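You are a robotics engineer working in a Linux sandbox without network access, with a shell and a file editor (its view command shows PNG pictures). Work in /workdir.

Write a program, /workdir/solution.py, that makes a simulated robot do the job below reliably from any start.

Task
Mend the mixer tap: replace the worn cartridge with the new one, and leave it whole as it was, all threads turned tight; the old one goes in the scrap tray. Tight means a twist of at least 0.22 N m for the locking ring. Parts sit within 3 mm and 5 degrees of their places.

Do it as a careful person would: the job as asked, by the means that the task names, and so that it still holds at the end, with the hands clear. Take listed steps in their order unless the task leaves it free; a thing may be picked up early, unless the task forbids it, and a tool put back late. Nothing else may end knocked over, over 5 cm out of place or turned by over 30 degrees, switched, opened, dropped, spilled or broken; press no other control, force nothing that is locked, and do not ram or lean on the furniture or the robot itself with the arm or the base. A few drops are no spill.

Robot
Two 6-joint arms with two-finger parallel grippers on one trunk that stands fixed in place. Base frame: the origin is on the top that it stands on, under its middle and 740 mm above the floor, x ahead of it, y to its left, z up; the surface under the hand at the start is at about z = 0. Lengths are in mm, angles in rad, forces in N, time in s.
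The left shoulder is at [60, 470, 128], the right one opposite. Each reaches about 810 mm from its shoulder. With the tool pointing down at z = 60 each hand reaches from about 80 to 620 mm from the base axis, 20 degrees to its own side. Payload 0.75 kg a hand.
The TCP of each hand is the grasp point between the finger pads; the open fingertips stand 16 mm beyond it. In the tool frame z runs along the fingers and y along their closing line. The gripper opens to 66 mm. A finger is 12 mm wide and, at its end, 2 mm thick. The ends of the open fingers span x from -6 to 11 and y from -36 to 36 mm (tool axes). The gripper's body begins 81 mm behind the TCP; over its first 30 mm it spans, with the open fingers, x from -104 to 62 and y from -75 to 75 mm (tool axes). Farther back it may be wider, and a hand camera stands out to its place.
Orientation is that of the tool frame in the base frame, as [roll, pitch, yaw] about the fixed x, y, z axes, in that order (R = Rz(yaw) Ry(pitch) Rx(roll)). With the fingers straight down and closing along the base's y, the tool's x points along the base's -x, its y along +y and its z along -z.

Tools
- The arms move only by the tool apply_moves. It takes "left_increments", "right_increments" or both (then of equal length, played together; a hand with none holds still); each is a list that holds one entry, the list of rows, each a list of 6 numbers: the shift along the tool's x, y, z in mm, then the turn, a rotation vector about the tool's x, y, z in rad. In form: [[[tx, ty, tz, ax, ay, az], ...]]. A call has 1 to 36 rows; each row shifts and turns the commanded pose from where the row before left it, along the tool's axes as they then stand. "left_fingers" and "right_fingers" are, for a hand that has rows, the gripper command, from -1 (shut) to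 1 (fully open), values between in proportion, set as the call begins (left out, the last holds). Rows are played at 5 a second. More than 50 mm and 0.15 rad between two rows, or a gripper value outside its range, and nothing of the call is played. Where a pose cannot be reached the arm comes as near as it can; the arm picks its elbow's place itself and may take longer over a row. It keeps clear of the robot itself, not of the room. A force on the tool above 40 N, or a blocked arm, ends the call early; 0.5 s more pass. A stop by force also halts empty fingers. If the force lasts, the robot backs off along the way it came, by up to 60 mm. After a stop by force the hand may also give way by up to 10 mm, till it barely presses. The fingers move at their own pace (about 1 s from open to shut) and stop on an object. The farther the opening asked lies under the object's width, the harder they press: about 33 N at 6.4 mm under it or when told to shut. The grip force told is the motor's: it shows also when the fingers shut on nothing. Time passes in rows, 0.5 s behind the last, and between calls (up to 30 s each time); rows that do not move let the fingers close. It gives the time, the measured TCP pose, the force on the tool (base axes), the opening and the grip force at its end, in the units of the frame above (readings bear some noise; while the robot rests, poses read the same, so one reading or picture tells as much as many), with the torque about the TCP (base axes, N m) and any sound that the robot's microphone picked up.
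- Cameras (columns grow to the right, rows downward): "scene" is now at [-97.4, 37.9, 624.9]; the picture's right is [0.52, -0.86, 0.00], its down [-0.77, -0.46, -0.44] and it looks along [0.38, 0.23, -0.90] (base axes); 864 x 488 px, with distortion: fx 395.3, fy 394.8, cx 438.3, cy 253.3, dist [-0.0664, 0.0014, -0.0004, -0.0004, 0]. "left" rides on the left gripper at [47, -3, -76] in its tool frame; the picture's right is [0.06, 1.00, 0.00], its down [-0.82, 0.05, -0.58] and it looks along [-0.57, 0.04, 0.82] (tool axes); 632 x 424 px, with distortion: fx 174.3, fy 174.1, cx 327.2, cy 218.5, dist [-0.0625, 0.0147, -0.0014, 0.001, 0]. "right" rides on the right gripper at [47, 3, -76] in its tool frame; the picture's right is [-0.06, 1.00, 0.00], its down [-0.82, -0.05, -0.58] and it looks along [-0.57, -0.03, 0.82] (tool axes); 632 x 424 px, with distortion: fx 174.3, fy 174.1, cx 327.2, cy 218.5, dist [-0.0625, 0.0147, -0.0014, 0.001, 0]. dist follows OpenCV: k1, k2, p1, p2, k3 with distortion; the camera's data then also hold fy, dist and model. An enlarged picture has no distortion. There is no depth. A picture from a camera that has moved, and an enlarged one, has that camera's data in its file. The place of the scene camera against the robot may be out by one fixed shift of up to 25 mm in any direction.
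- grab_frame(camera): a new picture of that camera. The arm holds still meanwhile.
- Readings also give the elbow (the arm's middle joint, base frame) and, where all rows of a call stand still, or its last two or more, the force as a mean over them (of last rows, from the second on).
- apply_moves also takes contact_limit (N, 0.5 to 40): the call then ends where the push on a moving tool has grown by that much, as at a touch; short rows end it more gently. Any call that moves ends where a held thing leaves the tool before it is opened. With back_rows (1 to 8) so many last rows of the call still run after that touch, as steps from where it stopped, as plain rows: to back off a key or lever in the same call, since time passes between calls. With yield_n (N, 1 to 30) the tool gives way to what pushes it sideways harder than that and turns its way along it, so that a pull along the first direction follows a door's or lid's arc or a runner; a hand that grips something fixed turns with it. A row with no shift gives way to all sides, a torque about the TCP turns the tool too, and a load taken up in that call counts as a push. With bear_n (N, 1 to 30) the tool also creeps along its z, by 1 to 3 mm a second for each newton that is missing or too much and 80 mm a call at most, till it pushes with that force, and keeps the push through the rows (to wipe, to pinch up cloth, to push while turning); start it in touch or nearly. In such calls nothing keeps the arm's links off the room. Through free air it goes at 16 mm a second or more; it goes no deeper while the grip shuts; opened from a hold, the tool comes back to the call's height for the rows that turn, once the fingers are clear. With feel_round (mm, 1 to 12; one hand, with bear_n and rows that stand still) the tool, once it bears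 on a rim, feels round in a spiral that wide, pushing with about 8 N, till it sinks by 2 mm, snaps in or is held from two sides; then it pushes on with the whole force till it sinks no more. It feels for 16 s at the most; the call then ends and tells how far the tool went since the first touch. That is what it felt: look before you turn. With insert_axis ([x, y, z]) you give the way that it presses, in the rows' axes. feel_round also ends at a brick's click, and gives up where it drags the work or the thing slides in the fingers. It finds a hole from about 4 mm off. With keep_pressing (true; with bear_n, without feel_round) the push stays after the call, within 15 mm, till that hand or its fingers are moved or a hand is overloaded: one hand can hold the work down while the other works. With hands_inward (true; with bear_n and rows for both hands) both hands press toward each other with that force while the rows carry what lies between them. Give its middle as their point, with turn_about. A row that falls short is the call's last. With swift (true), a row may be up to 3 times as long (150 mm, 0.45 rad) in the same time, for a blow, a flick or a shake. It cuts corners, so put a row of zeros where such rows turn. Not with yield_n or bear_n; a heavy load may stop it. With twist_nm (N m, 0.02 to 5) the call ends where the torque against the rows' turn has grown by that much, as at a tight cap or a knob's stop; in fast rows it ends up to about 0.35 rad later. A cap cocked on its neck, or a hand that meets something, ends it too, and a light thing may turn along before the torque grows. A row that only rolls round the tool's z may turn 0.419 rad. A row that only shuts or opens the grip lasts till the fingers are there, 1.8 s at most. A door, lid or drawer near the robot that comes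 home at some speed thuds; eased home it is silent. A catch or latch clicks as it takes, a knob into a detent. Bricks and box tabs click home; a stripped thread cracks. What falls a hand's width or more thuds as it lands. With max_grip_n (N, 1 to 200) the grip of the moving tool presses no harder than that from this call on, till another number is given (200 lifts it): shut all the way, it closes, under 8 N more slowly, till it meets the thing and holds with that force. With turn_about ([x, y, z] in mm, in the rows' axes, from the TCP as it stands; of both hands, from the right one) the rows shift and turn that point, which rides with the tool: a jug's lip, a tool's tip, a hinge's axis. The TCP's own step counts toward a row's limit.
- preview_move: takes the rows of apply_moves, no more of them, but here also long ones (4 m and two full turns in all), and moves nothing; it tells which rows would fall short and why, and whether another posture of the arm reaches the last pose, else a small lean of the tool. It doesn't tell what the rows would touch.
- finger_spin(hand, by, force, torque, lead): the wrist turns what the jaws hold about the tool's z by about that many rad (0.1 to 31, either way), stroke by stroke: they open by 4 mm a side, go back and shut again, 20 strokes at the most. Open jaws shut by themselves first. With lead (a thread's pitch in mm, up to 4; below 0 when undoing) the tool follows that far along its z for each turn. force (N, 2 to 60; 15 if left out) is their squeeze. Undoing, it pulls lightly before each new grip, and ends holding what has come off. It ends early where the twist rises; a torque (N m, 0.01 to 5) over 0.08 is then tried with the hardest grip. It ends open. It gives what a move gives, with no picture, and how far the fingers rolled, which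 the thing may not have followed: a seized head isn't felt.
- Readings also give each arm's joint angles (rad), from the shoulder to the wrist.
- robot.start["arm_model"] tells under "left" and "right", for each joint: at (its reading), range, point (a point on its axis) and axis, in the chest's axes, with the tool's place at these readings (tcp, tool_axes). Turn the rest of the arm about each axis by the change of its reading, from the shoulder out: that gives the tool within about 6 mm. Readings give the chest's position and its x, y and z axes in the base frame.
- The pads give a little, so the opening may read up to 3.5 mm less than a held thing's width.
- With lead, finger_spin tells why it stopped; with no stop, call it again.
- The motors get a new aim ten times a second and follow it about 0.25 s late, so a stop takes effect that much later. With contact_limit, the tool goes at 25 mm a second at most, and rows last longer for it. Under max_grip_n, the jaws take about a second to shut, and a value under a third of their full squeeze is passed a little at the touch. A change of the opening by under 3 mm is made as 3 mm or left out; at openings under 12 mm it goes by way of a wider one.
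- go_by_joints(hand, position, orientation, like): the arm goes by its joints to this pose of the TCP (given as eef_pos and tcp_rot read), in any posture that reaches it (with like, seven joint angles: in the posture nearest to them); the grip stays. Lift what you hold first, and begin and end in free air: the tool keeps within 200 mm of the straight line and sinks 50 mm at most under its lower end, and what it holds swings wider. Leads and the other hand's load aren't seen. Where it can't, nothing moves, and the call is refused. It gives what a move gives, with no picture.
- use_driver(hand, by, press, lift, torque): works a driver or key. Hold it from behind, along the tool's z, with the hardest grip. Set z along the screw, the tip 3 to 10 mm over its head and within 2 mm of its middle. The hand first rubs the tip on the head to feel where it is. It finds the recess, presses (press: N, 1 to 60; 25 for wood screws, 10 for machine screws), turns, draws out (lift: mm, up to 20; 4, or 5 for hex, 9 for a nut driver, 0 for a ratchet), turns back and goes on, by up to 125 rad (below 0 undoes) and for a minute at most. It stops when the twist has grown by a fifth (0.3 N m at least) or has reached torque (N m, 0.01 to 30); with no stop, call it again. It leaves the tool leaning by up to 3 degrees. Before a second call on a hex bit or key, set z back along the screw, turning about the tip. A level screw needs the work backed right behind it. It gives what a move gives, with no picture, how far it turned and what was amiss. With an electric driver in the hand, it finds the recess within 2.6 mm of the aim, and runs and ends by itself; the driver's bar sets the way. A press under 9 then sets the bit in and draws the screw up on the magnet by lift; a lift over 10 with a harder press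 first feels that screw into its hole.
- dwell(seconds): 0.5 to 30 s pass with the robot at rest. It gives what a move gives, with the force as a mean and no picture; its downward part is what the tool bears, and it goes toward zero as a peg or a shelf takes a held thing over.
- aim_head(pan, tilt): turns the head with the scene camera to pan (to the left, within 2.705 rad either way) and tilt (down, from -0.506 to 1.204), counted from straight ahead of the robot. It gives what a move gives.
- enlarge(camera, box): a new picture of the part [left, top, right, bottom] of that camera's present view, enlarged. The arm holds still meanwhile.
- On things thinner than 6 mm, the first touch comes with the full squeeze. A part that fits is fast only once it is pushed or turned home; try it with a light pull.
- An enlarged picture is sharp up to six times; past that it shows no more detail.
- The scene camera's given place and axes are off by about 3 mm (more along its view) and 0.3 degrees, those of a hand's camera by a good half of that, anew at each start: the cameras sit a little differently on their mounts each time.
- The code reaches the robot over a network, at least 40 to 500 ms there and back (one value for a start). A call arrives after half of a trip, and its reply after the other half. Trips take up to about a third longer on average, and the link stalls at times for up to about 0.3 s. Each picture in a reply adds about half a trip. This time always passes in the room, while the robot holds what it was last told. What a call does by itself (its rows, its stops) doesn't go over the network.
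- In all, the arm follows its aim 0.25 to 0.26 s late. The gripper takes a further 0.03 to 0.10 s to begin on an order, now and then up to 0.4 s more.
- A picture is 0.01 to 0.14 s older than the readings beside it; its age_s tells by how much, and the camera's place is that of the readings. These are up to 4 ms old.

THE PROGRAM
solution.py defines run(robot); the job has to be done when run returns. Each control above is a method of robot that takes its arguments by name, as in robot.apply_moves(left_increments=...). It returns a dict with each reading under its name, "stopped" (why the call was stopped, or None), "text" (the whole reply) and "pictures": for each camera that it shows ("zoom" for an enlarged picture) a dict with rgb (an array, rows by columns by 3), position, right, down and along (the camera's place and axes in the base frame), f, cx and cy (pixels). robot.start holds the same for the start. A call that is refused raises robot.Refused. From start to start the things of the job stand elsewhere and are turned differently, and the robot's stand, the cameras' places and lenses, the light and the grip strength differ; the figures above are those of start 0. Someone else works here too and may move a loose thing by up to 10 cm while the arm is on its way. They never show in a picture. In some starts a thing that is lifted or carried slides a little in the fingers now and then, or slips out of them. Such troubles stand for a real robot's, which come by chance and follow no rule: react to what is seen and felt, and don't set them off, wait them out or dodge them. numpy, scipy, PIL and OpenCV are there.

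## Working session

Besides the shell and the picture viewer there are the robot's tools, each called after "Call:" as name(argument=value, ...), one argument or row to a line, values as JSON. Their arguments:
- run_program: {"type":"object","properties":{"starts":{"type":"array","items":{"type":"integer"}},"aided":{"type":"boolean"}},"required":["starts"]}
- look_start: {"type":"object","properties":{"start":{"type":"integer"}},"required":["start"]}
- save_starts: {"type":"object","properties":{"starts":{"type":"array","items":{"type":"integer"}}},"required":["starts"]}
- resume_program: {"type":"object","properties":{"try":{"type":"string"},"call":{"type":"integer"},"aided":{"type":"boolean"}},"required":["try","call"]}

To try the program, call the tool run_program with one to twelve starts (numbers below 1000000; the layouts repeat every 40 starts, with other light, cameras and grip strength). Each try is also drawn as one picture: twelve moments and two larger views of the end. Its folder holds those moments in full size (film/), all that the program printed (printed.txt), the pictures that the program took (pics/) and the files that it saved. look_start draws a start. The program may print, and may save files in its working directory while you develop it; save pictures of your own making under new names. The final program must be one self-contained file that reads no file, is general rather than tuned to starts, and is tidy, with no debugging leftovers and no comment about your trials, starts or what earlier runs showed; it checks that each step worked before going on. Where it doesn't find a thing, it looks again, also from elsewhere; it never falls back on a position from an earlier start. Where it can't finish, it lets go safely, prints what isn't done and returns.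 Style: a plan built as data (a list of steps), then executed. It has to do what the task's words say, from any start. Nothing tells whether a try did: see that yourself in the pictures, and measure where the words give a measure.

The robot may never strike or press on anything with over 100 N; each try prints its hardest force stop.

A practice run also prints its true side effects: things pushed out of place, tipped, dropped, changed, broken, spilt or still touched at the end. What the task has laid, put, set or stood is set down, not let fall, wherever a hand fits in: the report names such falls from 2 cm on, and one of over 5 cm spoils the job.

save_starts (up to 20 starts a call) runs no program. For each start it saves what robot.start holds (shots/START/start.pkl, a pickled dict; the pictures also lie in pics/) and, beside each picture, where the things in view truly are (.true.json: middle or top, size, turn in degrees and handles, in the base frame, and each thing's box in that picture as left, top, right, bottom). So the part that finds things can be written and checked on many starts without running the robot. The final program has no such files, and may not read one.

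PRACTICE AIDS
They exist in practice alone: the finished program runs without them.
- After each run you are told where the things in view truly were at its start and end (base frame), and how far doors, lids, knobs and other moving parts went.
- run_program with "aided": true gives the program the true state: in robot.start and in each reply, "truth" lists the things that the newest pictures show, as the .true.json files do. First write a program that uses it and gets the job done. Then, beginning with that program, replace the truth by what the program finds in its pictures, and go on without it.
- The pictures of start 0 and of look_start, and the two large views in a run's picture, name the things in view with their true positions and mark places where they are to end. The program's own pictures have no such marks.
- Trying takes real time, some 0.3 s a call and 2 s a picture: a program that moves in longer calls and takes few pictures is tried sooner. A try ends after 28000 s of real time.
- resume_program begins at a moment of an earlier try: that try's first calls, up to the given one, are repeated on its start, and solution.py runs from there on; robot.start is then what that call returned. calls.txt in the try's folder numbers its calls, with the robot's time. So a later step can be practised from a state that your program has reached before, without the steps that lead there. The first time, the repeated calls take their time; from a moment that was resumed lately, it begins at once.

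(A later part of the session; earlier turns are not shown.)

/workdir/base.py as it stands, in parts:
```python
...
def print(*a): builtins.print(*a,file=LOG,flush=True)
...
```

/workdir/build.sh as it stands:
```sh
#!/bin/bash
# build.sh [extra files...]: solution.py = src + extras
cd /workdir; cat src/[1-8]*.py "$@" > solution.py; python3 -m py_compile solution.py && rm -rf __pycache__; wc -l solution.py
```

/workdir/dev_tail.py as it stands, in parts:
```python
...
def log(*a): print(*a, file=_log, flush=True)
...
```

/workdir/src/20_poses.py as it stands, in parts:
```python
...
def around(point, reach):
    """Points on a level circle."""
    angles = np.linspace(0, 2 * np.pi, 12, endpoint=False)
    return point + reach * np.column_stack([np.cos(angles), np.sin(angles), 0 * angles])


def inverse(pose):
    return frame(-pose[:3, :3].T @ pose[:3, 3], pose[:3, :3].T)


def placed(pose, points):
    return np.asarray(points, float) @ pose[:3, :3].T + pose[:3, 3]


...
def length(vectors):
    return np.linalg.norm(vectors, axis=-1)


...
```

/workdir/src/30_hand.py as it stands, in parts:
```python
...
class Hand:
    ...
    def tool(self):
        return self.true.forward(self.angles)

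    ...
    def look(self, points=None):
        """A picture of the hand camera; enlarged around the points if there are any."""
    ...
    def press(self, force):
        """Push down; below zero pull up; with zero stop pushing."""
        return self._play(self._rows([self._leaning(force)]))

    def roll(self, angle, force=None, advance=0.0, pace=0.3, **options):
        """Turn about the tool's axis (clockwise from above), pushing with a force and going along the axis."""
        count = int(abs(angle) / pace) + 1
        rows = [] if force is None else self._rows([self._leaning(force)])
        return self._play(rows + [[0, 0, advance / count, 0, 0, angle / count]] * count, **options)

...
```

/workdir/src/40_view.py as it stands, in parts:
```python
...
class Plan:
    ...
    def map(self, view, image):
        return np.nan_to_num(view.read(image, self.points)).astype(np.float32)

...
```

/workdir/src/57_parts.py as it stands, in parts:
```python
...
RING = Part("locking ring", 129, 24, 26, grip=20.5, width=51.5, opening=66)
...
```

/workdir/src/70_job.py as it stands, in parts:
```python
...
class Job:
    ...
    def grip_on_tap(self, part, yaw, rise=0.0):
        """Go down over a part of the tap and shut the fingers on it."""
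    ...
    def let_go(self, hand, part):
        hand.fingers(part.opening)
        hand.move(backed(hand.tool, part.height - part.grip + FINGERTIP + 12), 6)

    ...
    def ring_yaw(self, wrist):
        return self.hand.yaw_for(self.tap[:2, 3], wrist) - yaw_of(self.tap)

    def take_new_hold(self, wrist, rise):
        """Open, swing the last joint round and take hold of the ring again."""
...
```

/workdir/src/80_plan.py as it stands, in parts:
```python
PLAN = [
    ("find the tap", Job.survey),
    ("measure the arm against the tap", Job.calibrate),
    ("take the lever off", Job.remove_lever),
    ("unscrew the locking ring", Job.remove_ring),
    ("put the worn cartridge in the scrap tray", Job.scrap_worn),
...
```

```bash
cd /workdir; cat > lg.py <<'E'
import sys,re
# lg.py run start pattern [from to]
run,s=sys.argv[1:3]; pat=sys.argv[3] if len(sys.argv)>3 else ''; lo,hi=(map(int,sys.argv[4:6]) if len(sys.argv)>5 else (0,99999)); n=0
for l in open(f'runs/{run}_start{s}/log.txt'):
    l=l.rstrip(); m=re.match(r' *(\d+) ',l)
    if m: n=int(m[1])
    if lo<=n<=hi and re.search(pat,l):
        if m and 'picture' not in l: l='%d %s%s'%(n,'/'.join(l[14:58].split()[0].split('/')[-3:])[-24:],re.sub(' +',' ',l[58:])); l=re.sub(r'stopped in row.*?(heard.*)?$',r'STOP \1',l)
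        print(l[:230])
E
for s in 0 3 10; do python3 lg.py 016 $s . | tail -n 5; echo; done; python3 lg.py 016 4 'HELD|SIGHT|TRAY|heard|stopped'; python3 lg.py 016 4 . 215 340
```

```text
135 grip_on_tap/settle/nudge p -1.0 -0.7 170.1 tilt 0.6 q6-0.56 F 13.4-21.6 6.2 tw 0.04 wu -4 w 40.0
136 grip_on_tap/settle/nudge p 0.7 0.6 168.1 tilt 0.2 q6-0.56 F-11.0 20.0 -7.7 tw-0.05 wu 1 w 40.0
137 grip_on_tap/settle/nudge p -0.5 0.5 167.4 tilt 0.1 q6-0.56 F-11.7 18.3 -5.5 tw-0.02 wu 2 w 40.0
138 grip_on_tap/settle/nudge p -0.1 -0.2 168.1 tilt 0.0 q6-0.56 F -0.2 2.2 -7.5 tw-0.03 wu 0 w 40.0
139 _on_tap/close_on/fingers p -0.0 -0.4 169.4 tilt 0.0 q6-0.56 F -2.0 1.7 -3.1 tw-0.01 wu -0 w 33.4

134 grip_on_tap/lower/nudge p 0.0 0.6 180.7 tilt 0.1 q6-0.50 F 13.1-25.3 7.1 tw-0.01 wu -3 w 39.5
135 grip_on_tap/lower/nudge p -0.1 0.1 177.5 tilt 0.1 q6-0.50 F 13.2-26.1 6.8 tw-0.00 wu -0 w 39.5
136 grip_on_tap/lower/nudge p 0.7 0.5 174.1 tilt 0.2 q6-0.50 F 13.4-24.5 7.0 tw-0.02 wu -2 w 39.5
137 grip_on_tap/lower/nudge p -0.1 -0.5 169.1 tilt 0.2 q6-0.50 F 3.4 -5.4 6.6 tw-0.03 wu -2 w 39.5
138 _on_tap/close_on/fingers p 0.0 -0.2 167.9 tilt 0.2 q6-0.51 F -2.2 5.3 4.0 tw 0.05 wu -7 w 33.4

183 pick/lower/nudge p 190.8 198.3 57.1 tilt19.6 q6 1.60 F -0.8 -3.4 5.4 tw-0.08 wu 8 w 39.5
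184 pick/settle/nudge p 190.6 198.1 54.6 tilt19.5 q6 1.60 F -0.8 1.9 4.3 tw 0.01 wu 11 w 39.5
185 pick/settle/nudge p 189.4 197.3 56.3 tilt19.2 q6 1.58 F -0.2 1.5 -7.8 tw-0.01 wu -3 w 39.5
186 pick/settle/nudge p 190.5 196.7 58.2 tilt19.4 q6 1.59 F 0.0 -0.8 -6.7 tw-0.08 wu -3 w 39.5
187 pick/close_on/fingers p 190.7 196.2 58.7 tilt19.5 q6 1.59 F -0.5 2.3 -2.6 tw-0.07 wu -2 w 33.2

41 ove_lever/draw_out/press p -0.7 -0.2 192.0 tilt 2.2 q6-0.24 F 1.3 -6.6 -1.6 tw-0.04 wu -0 w 43.1 heard: pop
HELD lever true - model [-0.13  0.56 -0.91] yaw 1.2 tilt 0
HELD locking ring true - model [-0.42  1.05 -0.6 ] yaw 164.6 tilt 3
HELD worn cartridge true - model [ 1.07  0.48 -0.01] yaw -179.1 tilt 0
TRAY [114.2  247.26] [119.96 247.79] [115.23 247.26]
SIGHT new cartridge [ 87.3  109.45   0.  ] expected [ 87.3  109.45   0.  ] yaws [1.61 1.61]
SIGHT new cartridge [ 87.3  109.45   0.  ] expected [ 87.3  109.45   0.  ] yaws [1.61 1.61]
HELD new cartridge true - model [-0.46 -1.04  1.11] yaw 1.2 tilt 1
HELD new cartridge true - model [ 0.36 -1.42 -0.15] yaw 1.0 tilt 0
SIGHT locking ring [-61.91 226.46   0.  ] expected [-60.67 228.69   0.  ] yaws [   4.61 -159.06]
SIGHT locking ring [-61.91 226.46   0.  ] expected [-60.67 228.69   0.  ] yaws [   4.61 -159.06]
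HELD locking ring true - model [-1.73 -2.35  0.41] yaw 164.0 tilt 0
HELD locking ring true - model [0.01 0.27 0.09] yaw 164.6 tilt 0
335 fit_ring/screw_down/roll p 6.4 -37.2 144.5 tilt 2.3 q6-1.93 F -0.1 1.3 -1.4 tw 0.02 wu -0 w 0.0 STOP 
339 _down/take_new_hold/roll p 224.2 -14.2 143.2 tilt 3.5 q6-0.71 F -1.3 8.9 -1.8 tw-0.00 wu -0 w 66.1 STOP 
340 ke_new_hold/settle/nudge p 208.1 -24.6 140.4 tilt 8.4 q6-2.11 F -0.4 4.6 -3.0 tw-0.06 wu -0 w 66.1 STOP 
215 fit_new/lower/nudge p 1.4 0.6 190.6 tilt 9.3 q6 0.31 F 0.6 -2.7 4.1 tw 0.03 wu 2 w 20.7
216 fit_new/lower/nudge p 1.1 0.8 188.6 tilt 9.2 q6 0.30 F 0.4 -3.4 5.9 tw 0.05 wu 0 w 20.7
217 fit_new/lower/nudge p 1.4 1.4 187.1 tilt 9.4 q6 0.30 F 2.4-17.0 2.8 tw-0.01 wu 1 w 20.7
218 fit_new/lower/nudge p 1.2 0.4 185.0 tilt 9.5 q6 0.30 F 0.1 -2.7 5.4 tw 0.03 wu 1 w 20.7
219 fit_new/lower/nudge p 1.1 0.4 182.7 tilt 9.4 q6 0.30 F -0.1 -4.0 6.1 tw 0.01 wu 1 w 20.7
220 fit_new/lower/nudge p 1.2 0.4 178.6 tilt 9.2 q6 0.30 F -0.5 -4.3 6.6 tw 0.01 wu -1 w 20.7
221 fit_new/lower/nudge p 1.0 0.5 176.0 tilt 9.1 q6 0.30 F -1.2 4.8 1.8 tw-0.03 wu -1 w 20.7
222 fit_new/lower/nudge p 1.4 0.6 173.2 tilt 9.5 q6 0.30 F 3.5-21.1 4.4 tw 0.01 wu -0 w 20.7
223 fit_new/lower/nudge p 1.5 1.1 169.4 tilt 9.5 q6 0.30 F -0.3 6.1 3.5 tw-0.00 wu 1 w 20.7
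224 fit_new/push_home/press p 1.6 1.1 169.3 tilt 9.6 q6 0.30 F 1.3-12.0 17.1 tw 0.01 wu 0 w 20.7
225 fit_new/push_home/press p 1.6 1.1 169.3 tilt 9.6 q6 0.30 F 2.0 -9.0 16.3 tw 0.01 wu 1 w 20.7
226 fit_new/push_home/press p 1.6 1.1 169.4 tilt 9.7 q6 0.30 F 2.5-11.0 19.8 tw-0.00 wu 1 w 20.7
227 fit_new/push_home/press p 1.6 1.1 169.4 tilt 9.7 q6 0.31 F -0.6 3.2 15.1 tw 0.01 wu 2 w 20.7
228 fit_new/push_home/press p 1.6 1.1 169.4 tilt 9.7 q6 0.31 F 1.7 -3.2 20.1 tw 0.03 wu 2 w 20.7
229 fit_new/push_home/press p 1.3 0.8 170.4 tilt 9.8 q6 0.31 F -2.0 13.9 -7.0 tw 0.01 wu 1 w 20.7
230 fit_new/let_go/fingers p 1.1 1.1 171.1 tilt 9.8 q6 0.31 F -1.5 7.5 -4.6 tw 0.02 wu 0 w 39.5
231 let_go/move/follow p 4.8 4.2 209.6 tilt10.3 q6 0.31 F 0.7 1.0 -7.7 tw-0.03 wu 3 w 39.5
 232        picture
{'new cartridge': {'name': 'new cartridge', 'centre': [170.0, -30.0, 146.0], 'size': [35.0, 41.0, 68.0], 'yaw': -91.0, 'tilt': 0, 'foot_top_z': [112.0, 180.0]}, 'locking ring': {'name': 'locking ring', 'centre': [-61.0, 229.0, 12.
233 fit_ring/pick/fingers p 5.3 4.9 215.4 tilt10.4 q6 0.31 F -0.7 5.0 -7.8 tw 0.02 wu 4 w 65.5
235 pick/travel/follow p -61.5 230.1 203.0 tilt 0.5 q6 0.32 F -1.0 -1.1 6.3 tw 0.03 wu 13 w 65.5
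 236        picture fit_ring/pick/sight
 237        picture fit_ring/pick/sight
SIGHT locking ring [-61.91 226.46   0.  ] expected [-60.67 228.69   0.  ] yaws [   4.61 -159.06]
238 pick/travel/follow p -61.7 229.6 204.5 tilt 0.5 q6 0.32 F 2.3 4.6 -5.1 tw-0.04 wu 18 w 65.5
239 pick/move/follow p -59.7 228.8 55.5 tilt 0.2 q6 0.30 F -2.8 -1.4 5.9 tw 0.00 wu 2 w 65.5
 240        picture fit_ring/pick/sight
SIGHT locking ring [-61.91 226.46   0.  ] expected [-60.67 228.69   0.  ] yaws [   4.61 -159.06]
241 pick/settle/nudge p -59.9 228.5 49.2 tilt 0.2 q6 0.30 F -0.2 -1.7 5.2 tw 0.06 wu 3 w 65.5
242 pick/lower/nudge p -60.7 228.9 45.2 tilt 0.1 q6 0.30 F -1.5 -1.7 5.7 tw 0.08 wu 3 w 65.5
243 pick/lower/nudge p -61.6 227.8 40.8 tilt 0.5 q6 0.32 F -1.0 -1.7 5.8 tw-0.03 wu 15 w 65.5
244 pick/lower/nudge p -60.2 229.0 36.0 tilt 0.2 q6 0.31 F -2.1 -0.6 6.4 tw 0.03 wu 17 w 65.5
245 pick/lower/nudge p -59.9 228.0 32.3 tilt 0.3 q6 0.30 F -4.1 -1.2 6.2 tw 0.04 wu 12 w 65.5
246 pick/lower/nudge p -60.6 228.4 27.7 tilt 0.2 q6 0.31 F 0.1 -2.8 6.0 tw 0.00 wu 20 w 65.5
247 pick/lower/nudge p -61.1 228.6 23.7 tilt 0.1 q6 0.30 F -2.0 -1.5 5.6 tw 0.02 wu 17 w 65.5
248 pick/lower/nudge p -60.7 229.0 20.6 tilt 0.2 q6 0.30 F -2.5 -1.0 6.6 tw 0.01 wu 9 w 65.5
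249 pick/close_on/fingers p -60.1 229.0 20.2 tilt 0.3 q6 0.30 F -2.0 -0.5 6.5 tw 0.05 wu 7 w 52.9
250 pick/move/follow p -59.8 229.3 28.3 tilt 0.5 q6 0.30 F 0.7 2.0 -10.1 tw 0.02 wu 7 w 52.9
251 pick/move/follow p -60.1 230.1 58.8 tilt 0.6 q6 0.29 F -0.1 0.8 -9.4 tw 0.05 wu 4 w 52.9
 252        picture fit_ring/in_hand
HELD locking ring true - model [-1.73 -2.35  0.41] yaw 164.0 tilt 0
255 carry/travel/follow p -1.6 0.9 206.1 tilt 0.6 q6 2.69 F 6.4-27.8 7.5 tw 0.01 wu 4 w 52.9
 256        picture fit_ring/bring_over/in_hand
HELD locking ring true - model [0.01 0.27 0.09] yaw 164.6 tilt 0
257 bring_over/settle/nudge p -0.8 0.8 205.7 tilt 0.6 q6 2.69 F 5.6-27.8 8.0 tw 0.02 wu -3 w 52.9
258 bring_over/settle/nudge p -0.2 -1.0 210.3 tilt 0.9 q6 2.70 F 2.7 -9.4 -1.9 tw 0.05 wu -1 w 52.9
259 bring_over/settle/nudge p -0.4 0.7 206.4 tilt 0.4 q6 2.70 F 1.0 -0.8 3.1 tw-0.06 wu -1 w 52.9
260 bring_over/settle/nudge p -0.1 1.1 202.8 tilt 0.5 q6 2.70 F -2.0 14.3 -5.4 tw 0.00 wu -3 w 52.9
261 bring_over/settle/nudge p -0.5 0.5 202.7 tilt 0.3 q6 2.70 F 2.6-10.2 -1.5 tw 0.03 wu -3 w 52.9
262 bring_over/settle/nudge p -0.4 0.2 206.2 tilt 0.1 q6 2.70 F 2.1 -8.3 -2.3 tw 0.01 wu -2 w 52.9
263 fit_ring/lower/nudge p -1.1 -0.0 207.0 tilt 0.9 q6 2.70 F 5.5-27.4 7.5 tw 0.03 wu -3 w 52.9
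264 fit_ring/lower/nudge p 1.1 1.6 203.7 tilt 0.0 q6 2.70 F 2.1 -4.2 3.8 tw 0.04 wu -0 w 52.9
265 fit_ring/lower/nudge p 0.1 0.9 199.7 tilt 0.4 q6 2.70 F 0.6 -4.5 7.6 tw 0.00 wu -2 w 52.9
266 fit_ring/lower/nudge p 0.2 -1.2 197.8 tilt 0.7 q6 2.70 F 5.5-25.8 7.7 tw 0.04 wu 1 w 52.9
267 fit_ring/lower/nudge p -0.9 1.0 195.1 tilt 0.3 q6 2.70 F -3.9 21.3 -8.2 tw-0.08 wu 4 w 52.9
268 fit_ring/lower/nudge p -0.4 0.5 192.3 tilt 0.2 q6 2.70 F 4.8-22.4 5.3 tw 0.05 wu 0 w 52.9
269 fit_ring/lower/nudge p 0.1 0.4 190.2 tilt 0.3 q6 2.70 F 5.0-25.7 7.0 tw-0.01 wu 1 w 52.9
270 fit_ring/lower/nudge p -0.5 -0.1 190.0 tilt 0.6 q6 2.70 F 5.3-23.3 7.8 tw-0.02 wu 1 w 52.9
271 fit_ring/lower/nudge p -0.5 -1.0 184.0 tilt 0.3 q6 2.70 F -1.5 5.4 -0.9 tw-0.00 wu 1 w 52.9
272 fit_ring/lower/nudge p -0.0 -0.4 180.0 tilt 0.1 q6 2.70 F 3.2-17.1 1.5 tw-0.02 wu 1 w 52.9
273 fit_ring/lower/nudge p 0.3 0.5 179.9 tilt 0.7 q6 2.70 F 4.0-22.8 4.0 tw-0.04 wu 1 w 52.9
274 fit_ring/lower/nudge p -0.5 -1.1 176.0 tilt 0.3 q6 2.70 F -4.1 21.6 -8.8 tw 0.01 wu -1 w 52.9
275 fit_ring/lower/nudge p -0.8 -0.1 173.2 tilt 0.3 q6 2.70 F 5.8-22.8 5.8 tw 0.03 wu 3 w 52.9
276 fit_ring/lower/nudge p -0.1 0.1 171.2 tilt 0.4 q6 2.70 F 5.3-23.9 6.8 tw 0.00 wu 4 w 52.9
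277 fit_ring/lower/nudge p 0.2 0.2 168.1 tilt 0.3 q6 2.70 F 2.0 -5.3 6.0 tw-0.01 wu 4 w 52.9
278 fit_ring/lower/nudge p -0.4 0.4 164.4 tilt 0.3 q6 2.70 F 0.7 -4.1 6.5 tw-0.01 wu 4 w 52.9
279 fit_ring/lower/nudge p -0.8 0.1 161.0 tilt 0.3 q6 2.70 F 1.5 -5.1 6.8 tw-0.05 wu 4 w 52.9
280 fit_ring/lower/nudge p -0.1 0.4 159.3 tilt 0.3 q6 2.70 F 3.8-16.1 2.1 tw 0.06 wu 3 w 52.9
281 fit_ring/lower/nudge p -1.1 0.1 157.1 tilt 0.4 q6 2.70 F 5.1-23.1 4.4 tw 0.05 wu 4 w 52.9
282 fit_ring/lower/nudge p -0.5 -0.1 155.8 tilt 0.4 q6 2.70 F 3.7-20.3 3.0 tw-0.03 wu 5 w 52.9
283 fit_ring/lower/nudge p -0.5 0.2 155.4 tilt 0.6 q6 2.70 F 6.7-25.2 6.8 tw 0.09 wu 3 w 52.9
284 fit_ring/lower/nudge p -0.5 0.2 155.5 tilt 0.8 q6 2.70 F 1.4 -0.3 9.4 tw 0.04 wu 3 w 52.9
285 fit_ring/lower/nudge p -0.6 0.2 155.5 tilt 0.5 q6 2.70 F -4.5 21.5 -1.1 tw-0.02 wu 5 w 52.9
286 fit_ring/lower/nudge p -0.6 0.2 155.5 tilt 0.6 q6 2.70 F -0.1 -1.2 13.8 tw 0.01 wu 3 w 52.9
287 fit_ring/screw_down/roll p -0.3 0.6 155.1 tilt 0.6 q6 1.80 F -4.2 11.3 3.9 tw-0.04 wu 10 w 52.9
288 fit_ring/screw_down/roll p 0.2 0.6 154.7 tilt 0.5 q6 0.91 F 1.0 -2.8 12.5 tw-0.03 wu 10 w 52.9
289 fit_ring/screw_down/roll p 0.6 0.2 154.4 tilt 0.6 q6 0.02 F 0.9 -6.6 12.4 tw-0.01 wu 10 w 52.9
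290 fit_ring/screw_down/roll p 0.5 -0.2 153.9 tilt 0.6 q6-0.87 F 1.1 -3.6 8.9 tw-0.06 wu 9 w 52.9
291 fit_ring/screw_down/roll p 0.2 -0.6 153.2 tilt 0.7 q6-1.77 F 1.7-10.3 14.0 tw-0.07 wu 5 w 52.9
292 fit_ring/screw_down/roll p -0.3 -0.4 152.8 tilt 0.8 q6-2.67 F 4.4-20.0 17.8 tw-0.07 wu 5 w 52.9
293 down/take_new_hold/press p -0.3 -0.4 152.8 tilt 0.9 q6-2.67 F -2.7 8.0 -9.4 tw-0.03 wu -2 w 52.9
294 wn/take_new_hold/fingers p 0.6 -0.1 153.2 tilt 0.8 q6-2.67 F -2.8 10.6 -7.7 tw-0.04 wu -2 w 66.1
295 _down/take_new_hold/roll p 0.6 -0.5 155.2 tilt 0.7 q6 2.69 F -0.5 0.5 -1.4 tw 0.03 wu -12 w 66.1
296 ke_new_hold/settle/nudge p 0.6 -0.8 154.6 tilt 0.1 q6 2.71 F -4.1 20.8 -7.0 tw 0.03 wu -2 w 66.1
297 ke_new_hold/settle/nudge p -2.1 -0.2 153.7 tilt 0.1 q6 2.70 F -4.3 20.8 -6.6 tw-0.01 wu 4 w 66.1
298 ke_new_hold/settle/nudge p -1.1 0.7 157.5 tilt 0.3 q6 2.70 F 3.6-21.2 3.5 tw-0.02 wu 1 w 66.1
299 ke_new_hold/settle/nudge p 0.2 -0.6 153.9 tilt 0.3 q6 2.70 F 3.9-22.1 5.2 tw-0.01 wu -0 w 66.1
300 ew_hold/close_on/fingers p 0.4 -0.3 153.9 tilt 0.5 q6 2.69 F 2.6-15.3 0.9 tw-0.03 wu -2 w 52.1
301 fit_ring/screw_down/roll p 0.2 -0.5 153.7 tilt 0.7 q6 1.80 F 1.6 -3.7 7.5 tw-0.04 wu 9 w 52.1
302 fit_ring/screw_down/roll p -0.2 -0.1 153.6 tilt 0.8 q6 0.90 F -0.2 -0.2 5.6 tw-0.06 wu 4 w 52.1
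303 fit_ring/screw_down/roll p -0.3 0.3 153.3 tilt 0.8 q6 0.01 F 0.2 -3.5 8.9 tw-0.05 wu 6 w 52.1
304 fit_ring/screw_down/roll p -0.1 0.3 152.5 tilt 0.8 q6-0.89 F -0.6 -0.6 6.2 tw-0.03 wu 5 w 51.8
305 fit_ring/screw_down/roll p 0.2 0.4 152.0 tilt 0.7 q6-1.78 F 2.6-15.7 15.2 tw-0.08 wu 4 w 51.8
306 fit_ring/screw_down/roll p 0.3 0.1 151.7 tilt 0.7 q6-2.68 F -0.8 0.3 7.6 tw-0.02 wu 6 w 51.8
307 down/take_new_hold/press p 0.2 0.1 151.7 tilt 0.7 q6-2.68 F -3.5 11.9 -6.5 tw-0.01 wu -4 w 51.8
308 wn/take_new_hold/fingers p 0.9 0.7 152.5 tilt 0.8 q6-2.68 F -2.6 11.0 -8.1 tw-0.00 wu -2 w 65.8
309 _down/take_new_hold/roll p 0.8 0.2 154.9 tilt 0.8 q6 2.69 F -2.2 6.9 -4.9 tw 0.03 wu -13 w 65.8
310 ke_new_hold/settle/nudge p -0.8 -0.7 153.2 tilt 0.6 q6 2.71 F 1.8 -4.4 5.3 tw 0.00 wu -6 w 65.8
311 ke_new_hold/settle/nudge p 0.0 -0.4 152.7 tilt 0.4 q6 2.70 F -4.0 21.1 -7.3 tw-0.03 wu 2 w 65.8
312 ew_hold/close_on/fingers p -0.6 0.6 152.6 tilt 0.4 q6 2.69 F -3.4 18.6 -1.6 tw 0.06 wu -5 w 51.5
313 fit_ring/screw_down/roll p -0.3 1.0 152.1 tilt 0.6 q6 1.80 F -1.1 3.1 5.4 tw-0.07 wu 8 w 51.5
314 fit_ring/screw_down/roll p 0.2 0.8 151.7 tilt 0.7 q6 0.91 F 0.2 -1.7 8.9 tw-0.06 wu 3 w 51.5
315 fit_ring/screw_down/roll p 0.5 0.4 151.4 tilt 0.9 q6 0.01 F -2.2 3.4 3.4 tw-0.07 wu 6 w 51.5
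316 fit_ring/screw_down/roll p 0.2 -0.2 151.1 tilt 1.2 q6-0.88 F 1.9-11.4 10.4 tw-0.08 wu 1 w 51.5
317 fit_ring/screw_down/roll p -0.2 -0.2 150.7 tilt 1.2 q6-1.78 F -3.8 12.5 -0.7 tw-0.06 wu -3 w 51.5
318 fit_ring/screw_down/roll p -0.6 0.1 150.4 tilt 1.2 q6-2.68 F -0.4 1.6 2.5 tw-0.04 wu 3 w 51.5
319 down/take_new_hold/press p -0.6 0.1 150.3 tilt 1.2 q6-2.68 F -2.5 14.0 -13.3 tw-0.02 wu -5 w 51.5
320 wn/take_new_hold/fingers p -0.4 0.5 151.1 tilt 1.3 q6-2.69 F -2.6 11.6 -8.3 tw-0.03 wu -6 w 66.1
321 _down/take_new_hold/roll p -0.4 -0.3 153.3 tilt 1.2 q6 2.69 F 1.8 -7.9 0.9 tw-0.01 wu -20 w 66.1
322 ke_new_hold/settle/nudge p -0.2 -0.1 155.1 tilt 0.3 q6 2.71 F 4.0-23.3 4.7 tw 0.02 wu -14 w 66.1
323 ke_new_hold/settle/nudge p 0.2 -1.0 150.1 tilt 0.4 q6 2.70 F 1.2 -5.1 5.9 tw-0.04 wu -7 w 66.1
324 ke_new_hold/settle/nudge p 0.2 0.1 148.6 tilt 0.6 q6 2.69 F -0.9 4.3 1.9 tw-0.00 wu -9 w 66.1
325 ke_new_hold/settle/nudge p 0.5 -1.4 150.0 tilt 0.3 q6 2.70 F -4.7 20.4 -5.5 tw 0.02 wu -15 w 66.1
326 ke_new_hold/settle/nudge p -0.7 0.5 150.5 tilt 0.5 q6 2.70 F -3.7 21.3 -5.1 tw 0.02 wu -13 w 66.1
327 ke_new_hold/settle/nudge p -0.1 0.6 151.9 tilt 0.1 q6 2.70 F 5.3-23.0 5.4 tw 0.04 wu -11 w 66.1
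328 ke_new_hold/settle/nudge p 0.2 0.4 151.0 tilt 0.2 q6 2.70 F 0.3 -5.8 5.0 tw 0.01 wu -7 w 66.1
329 ew_hold/close_on/fingers p 0.3 0.3 149.5 tilt 0.2 q6 2.71 F 0.8 -6.5 9.2 tw-0.01 wu -4 w 52.9
330 fit_ring/screw_down/roll p 0.1 -0.1 149.2 tilt 0.3 q6 1.82 F -0.8 2.7 7.3 tw-0.08 wu 4 w 52.9
331 fit_ring/screw_down/roll p -0.2 -0.3 148.9 tilt 0.2 q6 0.93 F 0.2 -3.6 9.6 tw-0.07 wu -1 w 52.9
332 fit_ring/screw_down/roll p -0.5 0.0 148.6 tilt 0.2 q6 0.05 F -0.4 -1.5 9.8 tw-0.21 wu 9 w 52.9
333 fit_ring/screw_down/roll p 4.3 -2.8 146.6 tilt 1.1 q6-0.82 F 2.2 -6.0 15.7 tw-0.27 wu 21 w 51.8
334 fit_ring/screw_down/roll p 4.9 -28.9 146.2 tilt 1.9 q6-1.69 F 13.0 -4.2 7.7 tw-0.48 wu 22 w 29.1
335 fit_ring/screw_down/roll p 6.4 -37.2 144.5 tilt 2.3 q6-1.93 F -0.1 1.3 -1.4 tw 0.02 wu -0 w 0.0 STOP 
336 fit_ring/screw_down/roll p 212.8 -28.2 139.0 tilt 2.5 q6-2.67 F 4.1 -0.6 2.9 tw-0.11 wu 16 w 0.0
337 down/take_new_hold/press p 213.4 -30.3 137.7 tilt 2.3 q6-2.67 F 4.6-16.0 4.2 tw 0.00 wu -2 w 0.0
338 wn/take_new_hold/fingers p 229.6 -25.5 141.8 tilt 3.5 q6-2.65 F 7.4 -7.1 2.2 tw-0.17 wu 12 w 65.2
339 _down/take_new_hold/roll p 224.2 -14.2 143.2 tilt 3.5 q6-0.71 F -1.3 8.9 -1.8 tw-0.00 wu -0 w 66.1 STOP 
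340 ke_new_hold/settle/nudge p 208.1 -24.6 140.4 tilt 8.4 q6-2.11 F -0.4 4.6 -3.0 tw-0.06 wu -0 w 66.1 STOP 
```

```bash
cd /workdir && grep -h CAL runs/01[56]*/log.txt | cut -c1-100 | sed 's/  */ /g'; for s in 0 2 3 4 10 11; do python3 lg.py 016 $s 'close_on.*w *(20|33|21|19)\.' ; done; python3 lg.py 016 2 . | tail -n 14 | cut -c1-120
cat > dev_exp.py <<'E'

def _step(hand, a, tag):
    hand.roll(a); hand.look(around(hand.tool[:3, 3], 30)); t = _G['truth']['locking ring']; tap = _G['job'].tap
    log('RING', tag, 'q6 %.1f' % np.degrees(hand.angles[5]), 'yaw', t['yaw'], 'tw %.2f' % hand.twist, 'wu %.0f' % (1000 * hand.wind_up), 'w', hand.width, 'off', placed(inverse(hand.tool), placed(tap, [0, 0, 141]))[:2].round(1), hand.heard, (hand.stopped or '')[:20])
    return length((hand.tool - tap)[:2, 3])
def _exp(self):
    hand = self.hand
    self.grip_on_tap(RING, self.ring_yaw(0)); hand.press(0)
    for _ in range(6): _step(hand, -0.015, 'loosen')
    for _ in range(6): _step(hand, -0.05, 'loosen')
    for _ in range(3): _step(hand, -0.2, 'loosen')
    for _ in range(2): _step(hand, 0.2, 'tighten')
    for _ in range(30):
        if _step(hand, 0.04, 'tighten') > 5: break
    hand.roll(-0.04); self.take_new_hold(0, 0); hand.press(0)
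    for _ in range(10): _step(hand, 0.015, 'again')
    for _ in range(14): _step(hand, -0.015, 'loosen')
    hand.press(0); self.let_go(hand, RING)
PLAN[3:] = [('exp', _exp)]
E
./build.sh dev_tail.py dev_truth.py dev_exp.py
```

```text
CAL dq [-0.32 0.45 -0.02 -1.67 1.41] mount [ 0.28 -0.06 1.4 ] [-0.35 0.12 0.08] lift 5.8 tap [3
CAL dq [-0.07 -0.14 -2.26 -1.6 4.44] mount [ 1.45 -2.92 -0.62] [-0.07 0.13 -0.07] lift 2.5 tap [1
CAL dq [-0.18 0.04 -1.54 1.02 0.92] mount [ 0.25 -0.78 1.19] [-0.09 -0.02 -0.01] lift 3.1 tap [2
CAL dq [-0.09 0.06 1.45 -0.62 0.92] mount [-1.34 0.28 0.2 ] [-0.08 0.2 0.14] lift 0.2 tap [3
CAL dq [-0.01 0.04 2.82 -1.49 0.69] mount [-1.22 -1.11 -1.61] [-0.1 0.19 0.14] lift 1.6 tap [1
CAL dq [-0.26 0.52 0.07 -2. 0.2 ] mount [ 0.28 -0.02 0.5 ] [-0.24 0.01 0. ] lift 6.0 tap [3
CAL dq [-0.18 0.07 -1.55 1.01 0.91] mount [ 0.24 -0.74 0.93] [-0.09 -0.03 -0.02] lift 2.9 tap [2
CAL dq [-0.12 0.13 1.45 -0.65 0.71] mount [-1.31 0.31 0.35] [-0.08 0.19 0.13] lift 0.4 tap [3
CAL dq [-0.43 -0.17 1.73 -2.77 1.8 ] mount [-0.04 2.03 -1.16] [-0.23 0.07 0.03] lift 0.5 tap [3
CAL dq [ 0.05 0.41 3.45 -1.1 -2.88] mount [ 0.55 0.47 -2.87] [0.14 0.07 0.05] lift 6.1 tap [313.
CAL dq [-0.04 -0.01 2.84 -1.32 -0.03] mount [-1.05 -0.95 -1.08] [-0.16 0.12 0.09] lift 2.0 tap [1
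139 _on_tap/close_on/fingers p -0.0 -0.4 169.4 tilt 0.0 q6-0.56 F -2.0 1.7 -3.1 tw-0.01 wu -0 w 33.4
136 _on_tap/close_on/fingers p 0.1 0.5 170.1 tilt 0.2 q6-0.57 F 10.9-17.7 3.9 tw 0.01 wu -1 w 20.6
174 pick/close_on/fingers p 189.5 106.0 56.3 tilt 0.1 q6 0.30 F 4.8-10.9 -1.2 tw 0.03 wu 1 w 20.2
138 _on_tap/close_on/fingers p 0.0 -0.2 167.9 tilt 0.2 q6-0.51 F -2.2 5.3 4.0 tw 0.05 wu -7 w 33.4
141 _on_tap/close_on/fingers p 0.1 -0.8 169.5 tilt 0.4 q6-0.24 F 2.2-11.2 0.6 tw-0.02 wu -1 w 20.7
198 pick/close_on/fingers p 87.4 107.0 57.8 tilt 9.4 q6 2.20 F -0.4 8.8 0.6 tw 0.03 wu -4 w 20.7
139 _on_tap/close_on/fingers p -0.3 0.1 171.8 tilt 0.1 q6-0.35 F -0.9 1.1 -3.5 tw-0.03 wu 13 w 20.6
187 pick/close_on/fingers p 190.7 196.2 58.7 tilt19.5 q6 1.59 F -0.5 2.3 -2.6 tw-0.07 wu -2 w 33.2
157 _on_tap/close_on/fingers p 0.8 -1.1 167.6 tilt 0.6 q6-0.54 F -4.6 7.0 0.7 tw-0.01 wu 1 w 20.5
305 _down/take_new_hold/roll p -0.4 0.1 151.9 tilt 0.3 q6 2.69 F 6.8-10.1 3.5 tw 0.00 wu -20 w 66.0
306 ke_new_hold/settle/nudge p -0.5 0.1 151.4 tilt 0.3 q6 2.71 F 3.2 -6.0 6.3 tw 0.02 wu -13 w 66.0
307 ew_hold/close_on/fingers p -0.3 -0.5 150.9 tilt 0.2 q6 2.71 F -0.6 2.4 3.9 tw 0.00 wu -11 w 53.0
308 fit_ring/screw_down/roll p -0.2 -0.4 150.6 tilt 0.1 q6 1.82 F 3.6 -4.8 10.7 tw-0.08 wu -2 w 53.0
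309 fit_ring/screw_down/roll p -0.2 -0.5 150.5 tilt 0.2 q6 0.92 F 4.7 -8.6 13.7 tw-0.06 wu -2 w 53.0
310 fit_ring/screw_down/roll p -0.1 -0.6 150.3 tilt 0.1 q6 0.03 F -5.6 8.6 2.4 tw-0.04 wu -4 w 53.0
311 fit_ring/screw_down/roll p 5.5 -2.7 148.6 tilt 1.4 q6-0.83 F -1.7 4.1 8.5 tw-0.55 wu 29 w 51.4
312 fit_ring/screw_down/roll p 12.2 -24.6 148.2 tilt 1.8 q6-1.71 F 11.6 0.1 -0.3 tw-0.33 wu 17 w 34.3
313 fit_ring/screw_down/roll p 16.4 -34.3 148.6 tilt 2.2 q6-1.95 F 3.9 -5.4 2.7 tw 0.05 wu -0 w 0.0 STOP 
314 fit_ring/screw_down/roll p 365.0 35.0 144.2 tilt 2.4 q6-2.68 F 5.2 -2.4 4.9 tw-0.02 wu 13 w 0.0
315 down/take_new_hold/press p 365.6 33.8 142.9 tilt 2.3 q6-2.67 F 13.2-18.7 6.1 tw-0.01 wu -2 w 0.0
316 wn/take_new_hold/fingers p 380.4 44.1 144.4 tilt 3.3 q6-2.66 F 6.2 0.5 2.4 tw-0.24 wu 11 w 65.5
317 _down/take_new_hold/roll p 370.9 50.3 144.5 tilt 2.9 q6-0.80 F -3.6 6.2 -1.5 tw-0.03 wu -0 w 66.0 STOP 
318 ke_new_hold/settle/nudge p 15.9 -33.7 139.6 tilt 7.0 q6-2.17 F 2.2 -3.4 -0.3 tw 0.02 wu -0 w 66.0 STOP 
1363 solution.py
```

Call:
run_program(
  starts=[4,1,2],
  aided=true,
)

```text
start 4: the program ran to its end; ended at 241 s after 232 calls; force stops 0; side effects: none; picture: runs/017_start4/film.png
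truly, at the start (base frame, mm): new cartridge middle [89.0, 113.0, 34.0], turned 2.0 degrees; locking ring middle [170.0, -30.0, 141.0], turned -90.0 degrees; tap lever middle [170.0, 8.0, 177.0], turned -90.0 degrees; tray top [116.0, 251.0, 4.0], turned -83.0 degrees; scrap tray middle [116.0, 251.0, 13.0], turned -83.0 degrees
truly, at the end (base frame, mm): new cartridge middle [89.0, 113.0, 34.0], turned 2.0 degrees; locking ring middle [170.0, -30.0, 141.0], turned -103.0 degrees; tap lever middle [332.0, 314.0, 23.0], turned -150.0 degrees; worn cartridge middle [170.0, -30.0, 146.0], turned -91.0 degrees; tray top [116.0, 251.0, 4.0], turned -83.0 degrees; leaflet middle [397.0, -27.0, 133.0], turned -79.0 degrees; scrap tray middle [116.0, 251.0, 13.0], turned -83.0 degrees
The tap is mended.
calls 232 clock 240.5 real 337

start 1: the program ran to its end; ended at 209 s after 227 calls; force stops 0; side effects: none; picture: runs/017_start1/film.png
truly, at the start (base frame, mm): new cartridge middle [260.0, -45.0, 34.0], turned 21.0 degrees; locking ring middle [130.0, 130.0, 141.0], turned 90.0 degrees; tap lever middle [130.0, 92.0, 177.0], turned 90.0 degrees; tray top [115.0, -262.0, 4.0], turned 89.0 degrees; shelf stud box middle [340.0, -520.0, 14.0], turned 8.0 degrees; scrap tray middle [115.0, -262.0, 13.0], turned 89.0 degrees
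truly, at the end (base frame, mm): new cartridge middle [260.0, -45.0, 34.0], turned 21.0 degrees; locking ring middle [130.0, 130.0, 141.0], turned 79.0 degrees; tap lever middle [265.0, 304.0, 23.0], turned 145.0 degrees; worn cartridge middle [130.0, 130.0, 146.0], turned 90.0 degrees; tray top [115.0, -262.0, 4.0], turned 89.0 degrees; shelf stud box middle [340.0, -520.0, 14.0], turned 8.0 degrees; leaflet middle [-181.0, 175.0, 133.0], turned 97.0 degrees; scrap tray middle [115.0, -262.0, 13.0], turned 89.0 degrees
The tap is mended.
calls 227 clock 209.0 real 301

start 2: the program ran to its end; ended at 270 s after 233 calls; force stops 0; side effects: none; picture: runs/017_start2/film.png
truly, at the start (base frame, mm): new cartridge middle [186.0, 109.0, 34.0], turned -157.0 degrees; locking ring middle [320.0, 20.0, 141.0], turned -90.0 degrees; tap lever middle [320.0, 58.0, 177.0], turned -90.0 degrees; tray top [257.0, 315.0, 4.0], turned 1.0 degrees; scrap tray middle [257.0, 315.0, 13.0], turned 1.0 degrees; leaflet middle [578.0, 78.0, 133.0], turned -77.0 degrees
truly, at the end (base frame, mm): new cartridge middle [186.0, 109.0, 34.0], turned -157.0 degrees; locking ring middle [320.0, 20.0, 141.0], turned -97.0 degrees; tap lever middle [103.0, 229.0, 23.0], turned -104.0 degrees; worn cartridge middle [320.0, 20.0, 146.0], turned -90.0 degrees; tray top [257.0, 315.0, 4.0], turned 1.0 degrees; leaflet middle [578.0, 78.0, 133.0], turned -77.0 degrees; scrap tray middle [257.0, 315.0, 13.0], turned 1.0 degrees
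The tap is mended.
calls 233 clock 269.5 real 377
```

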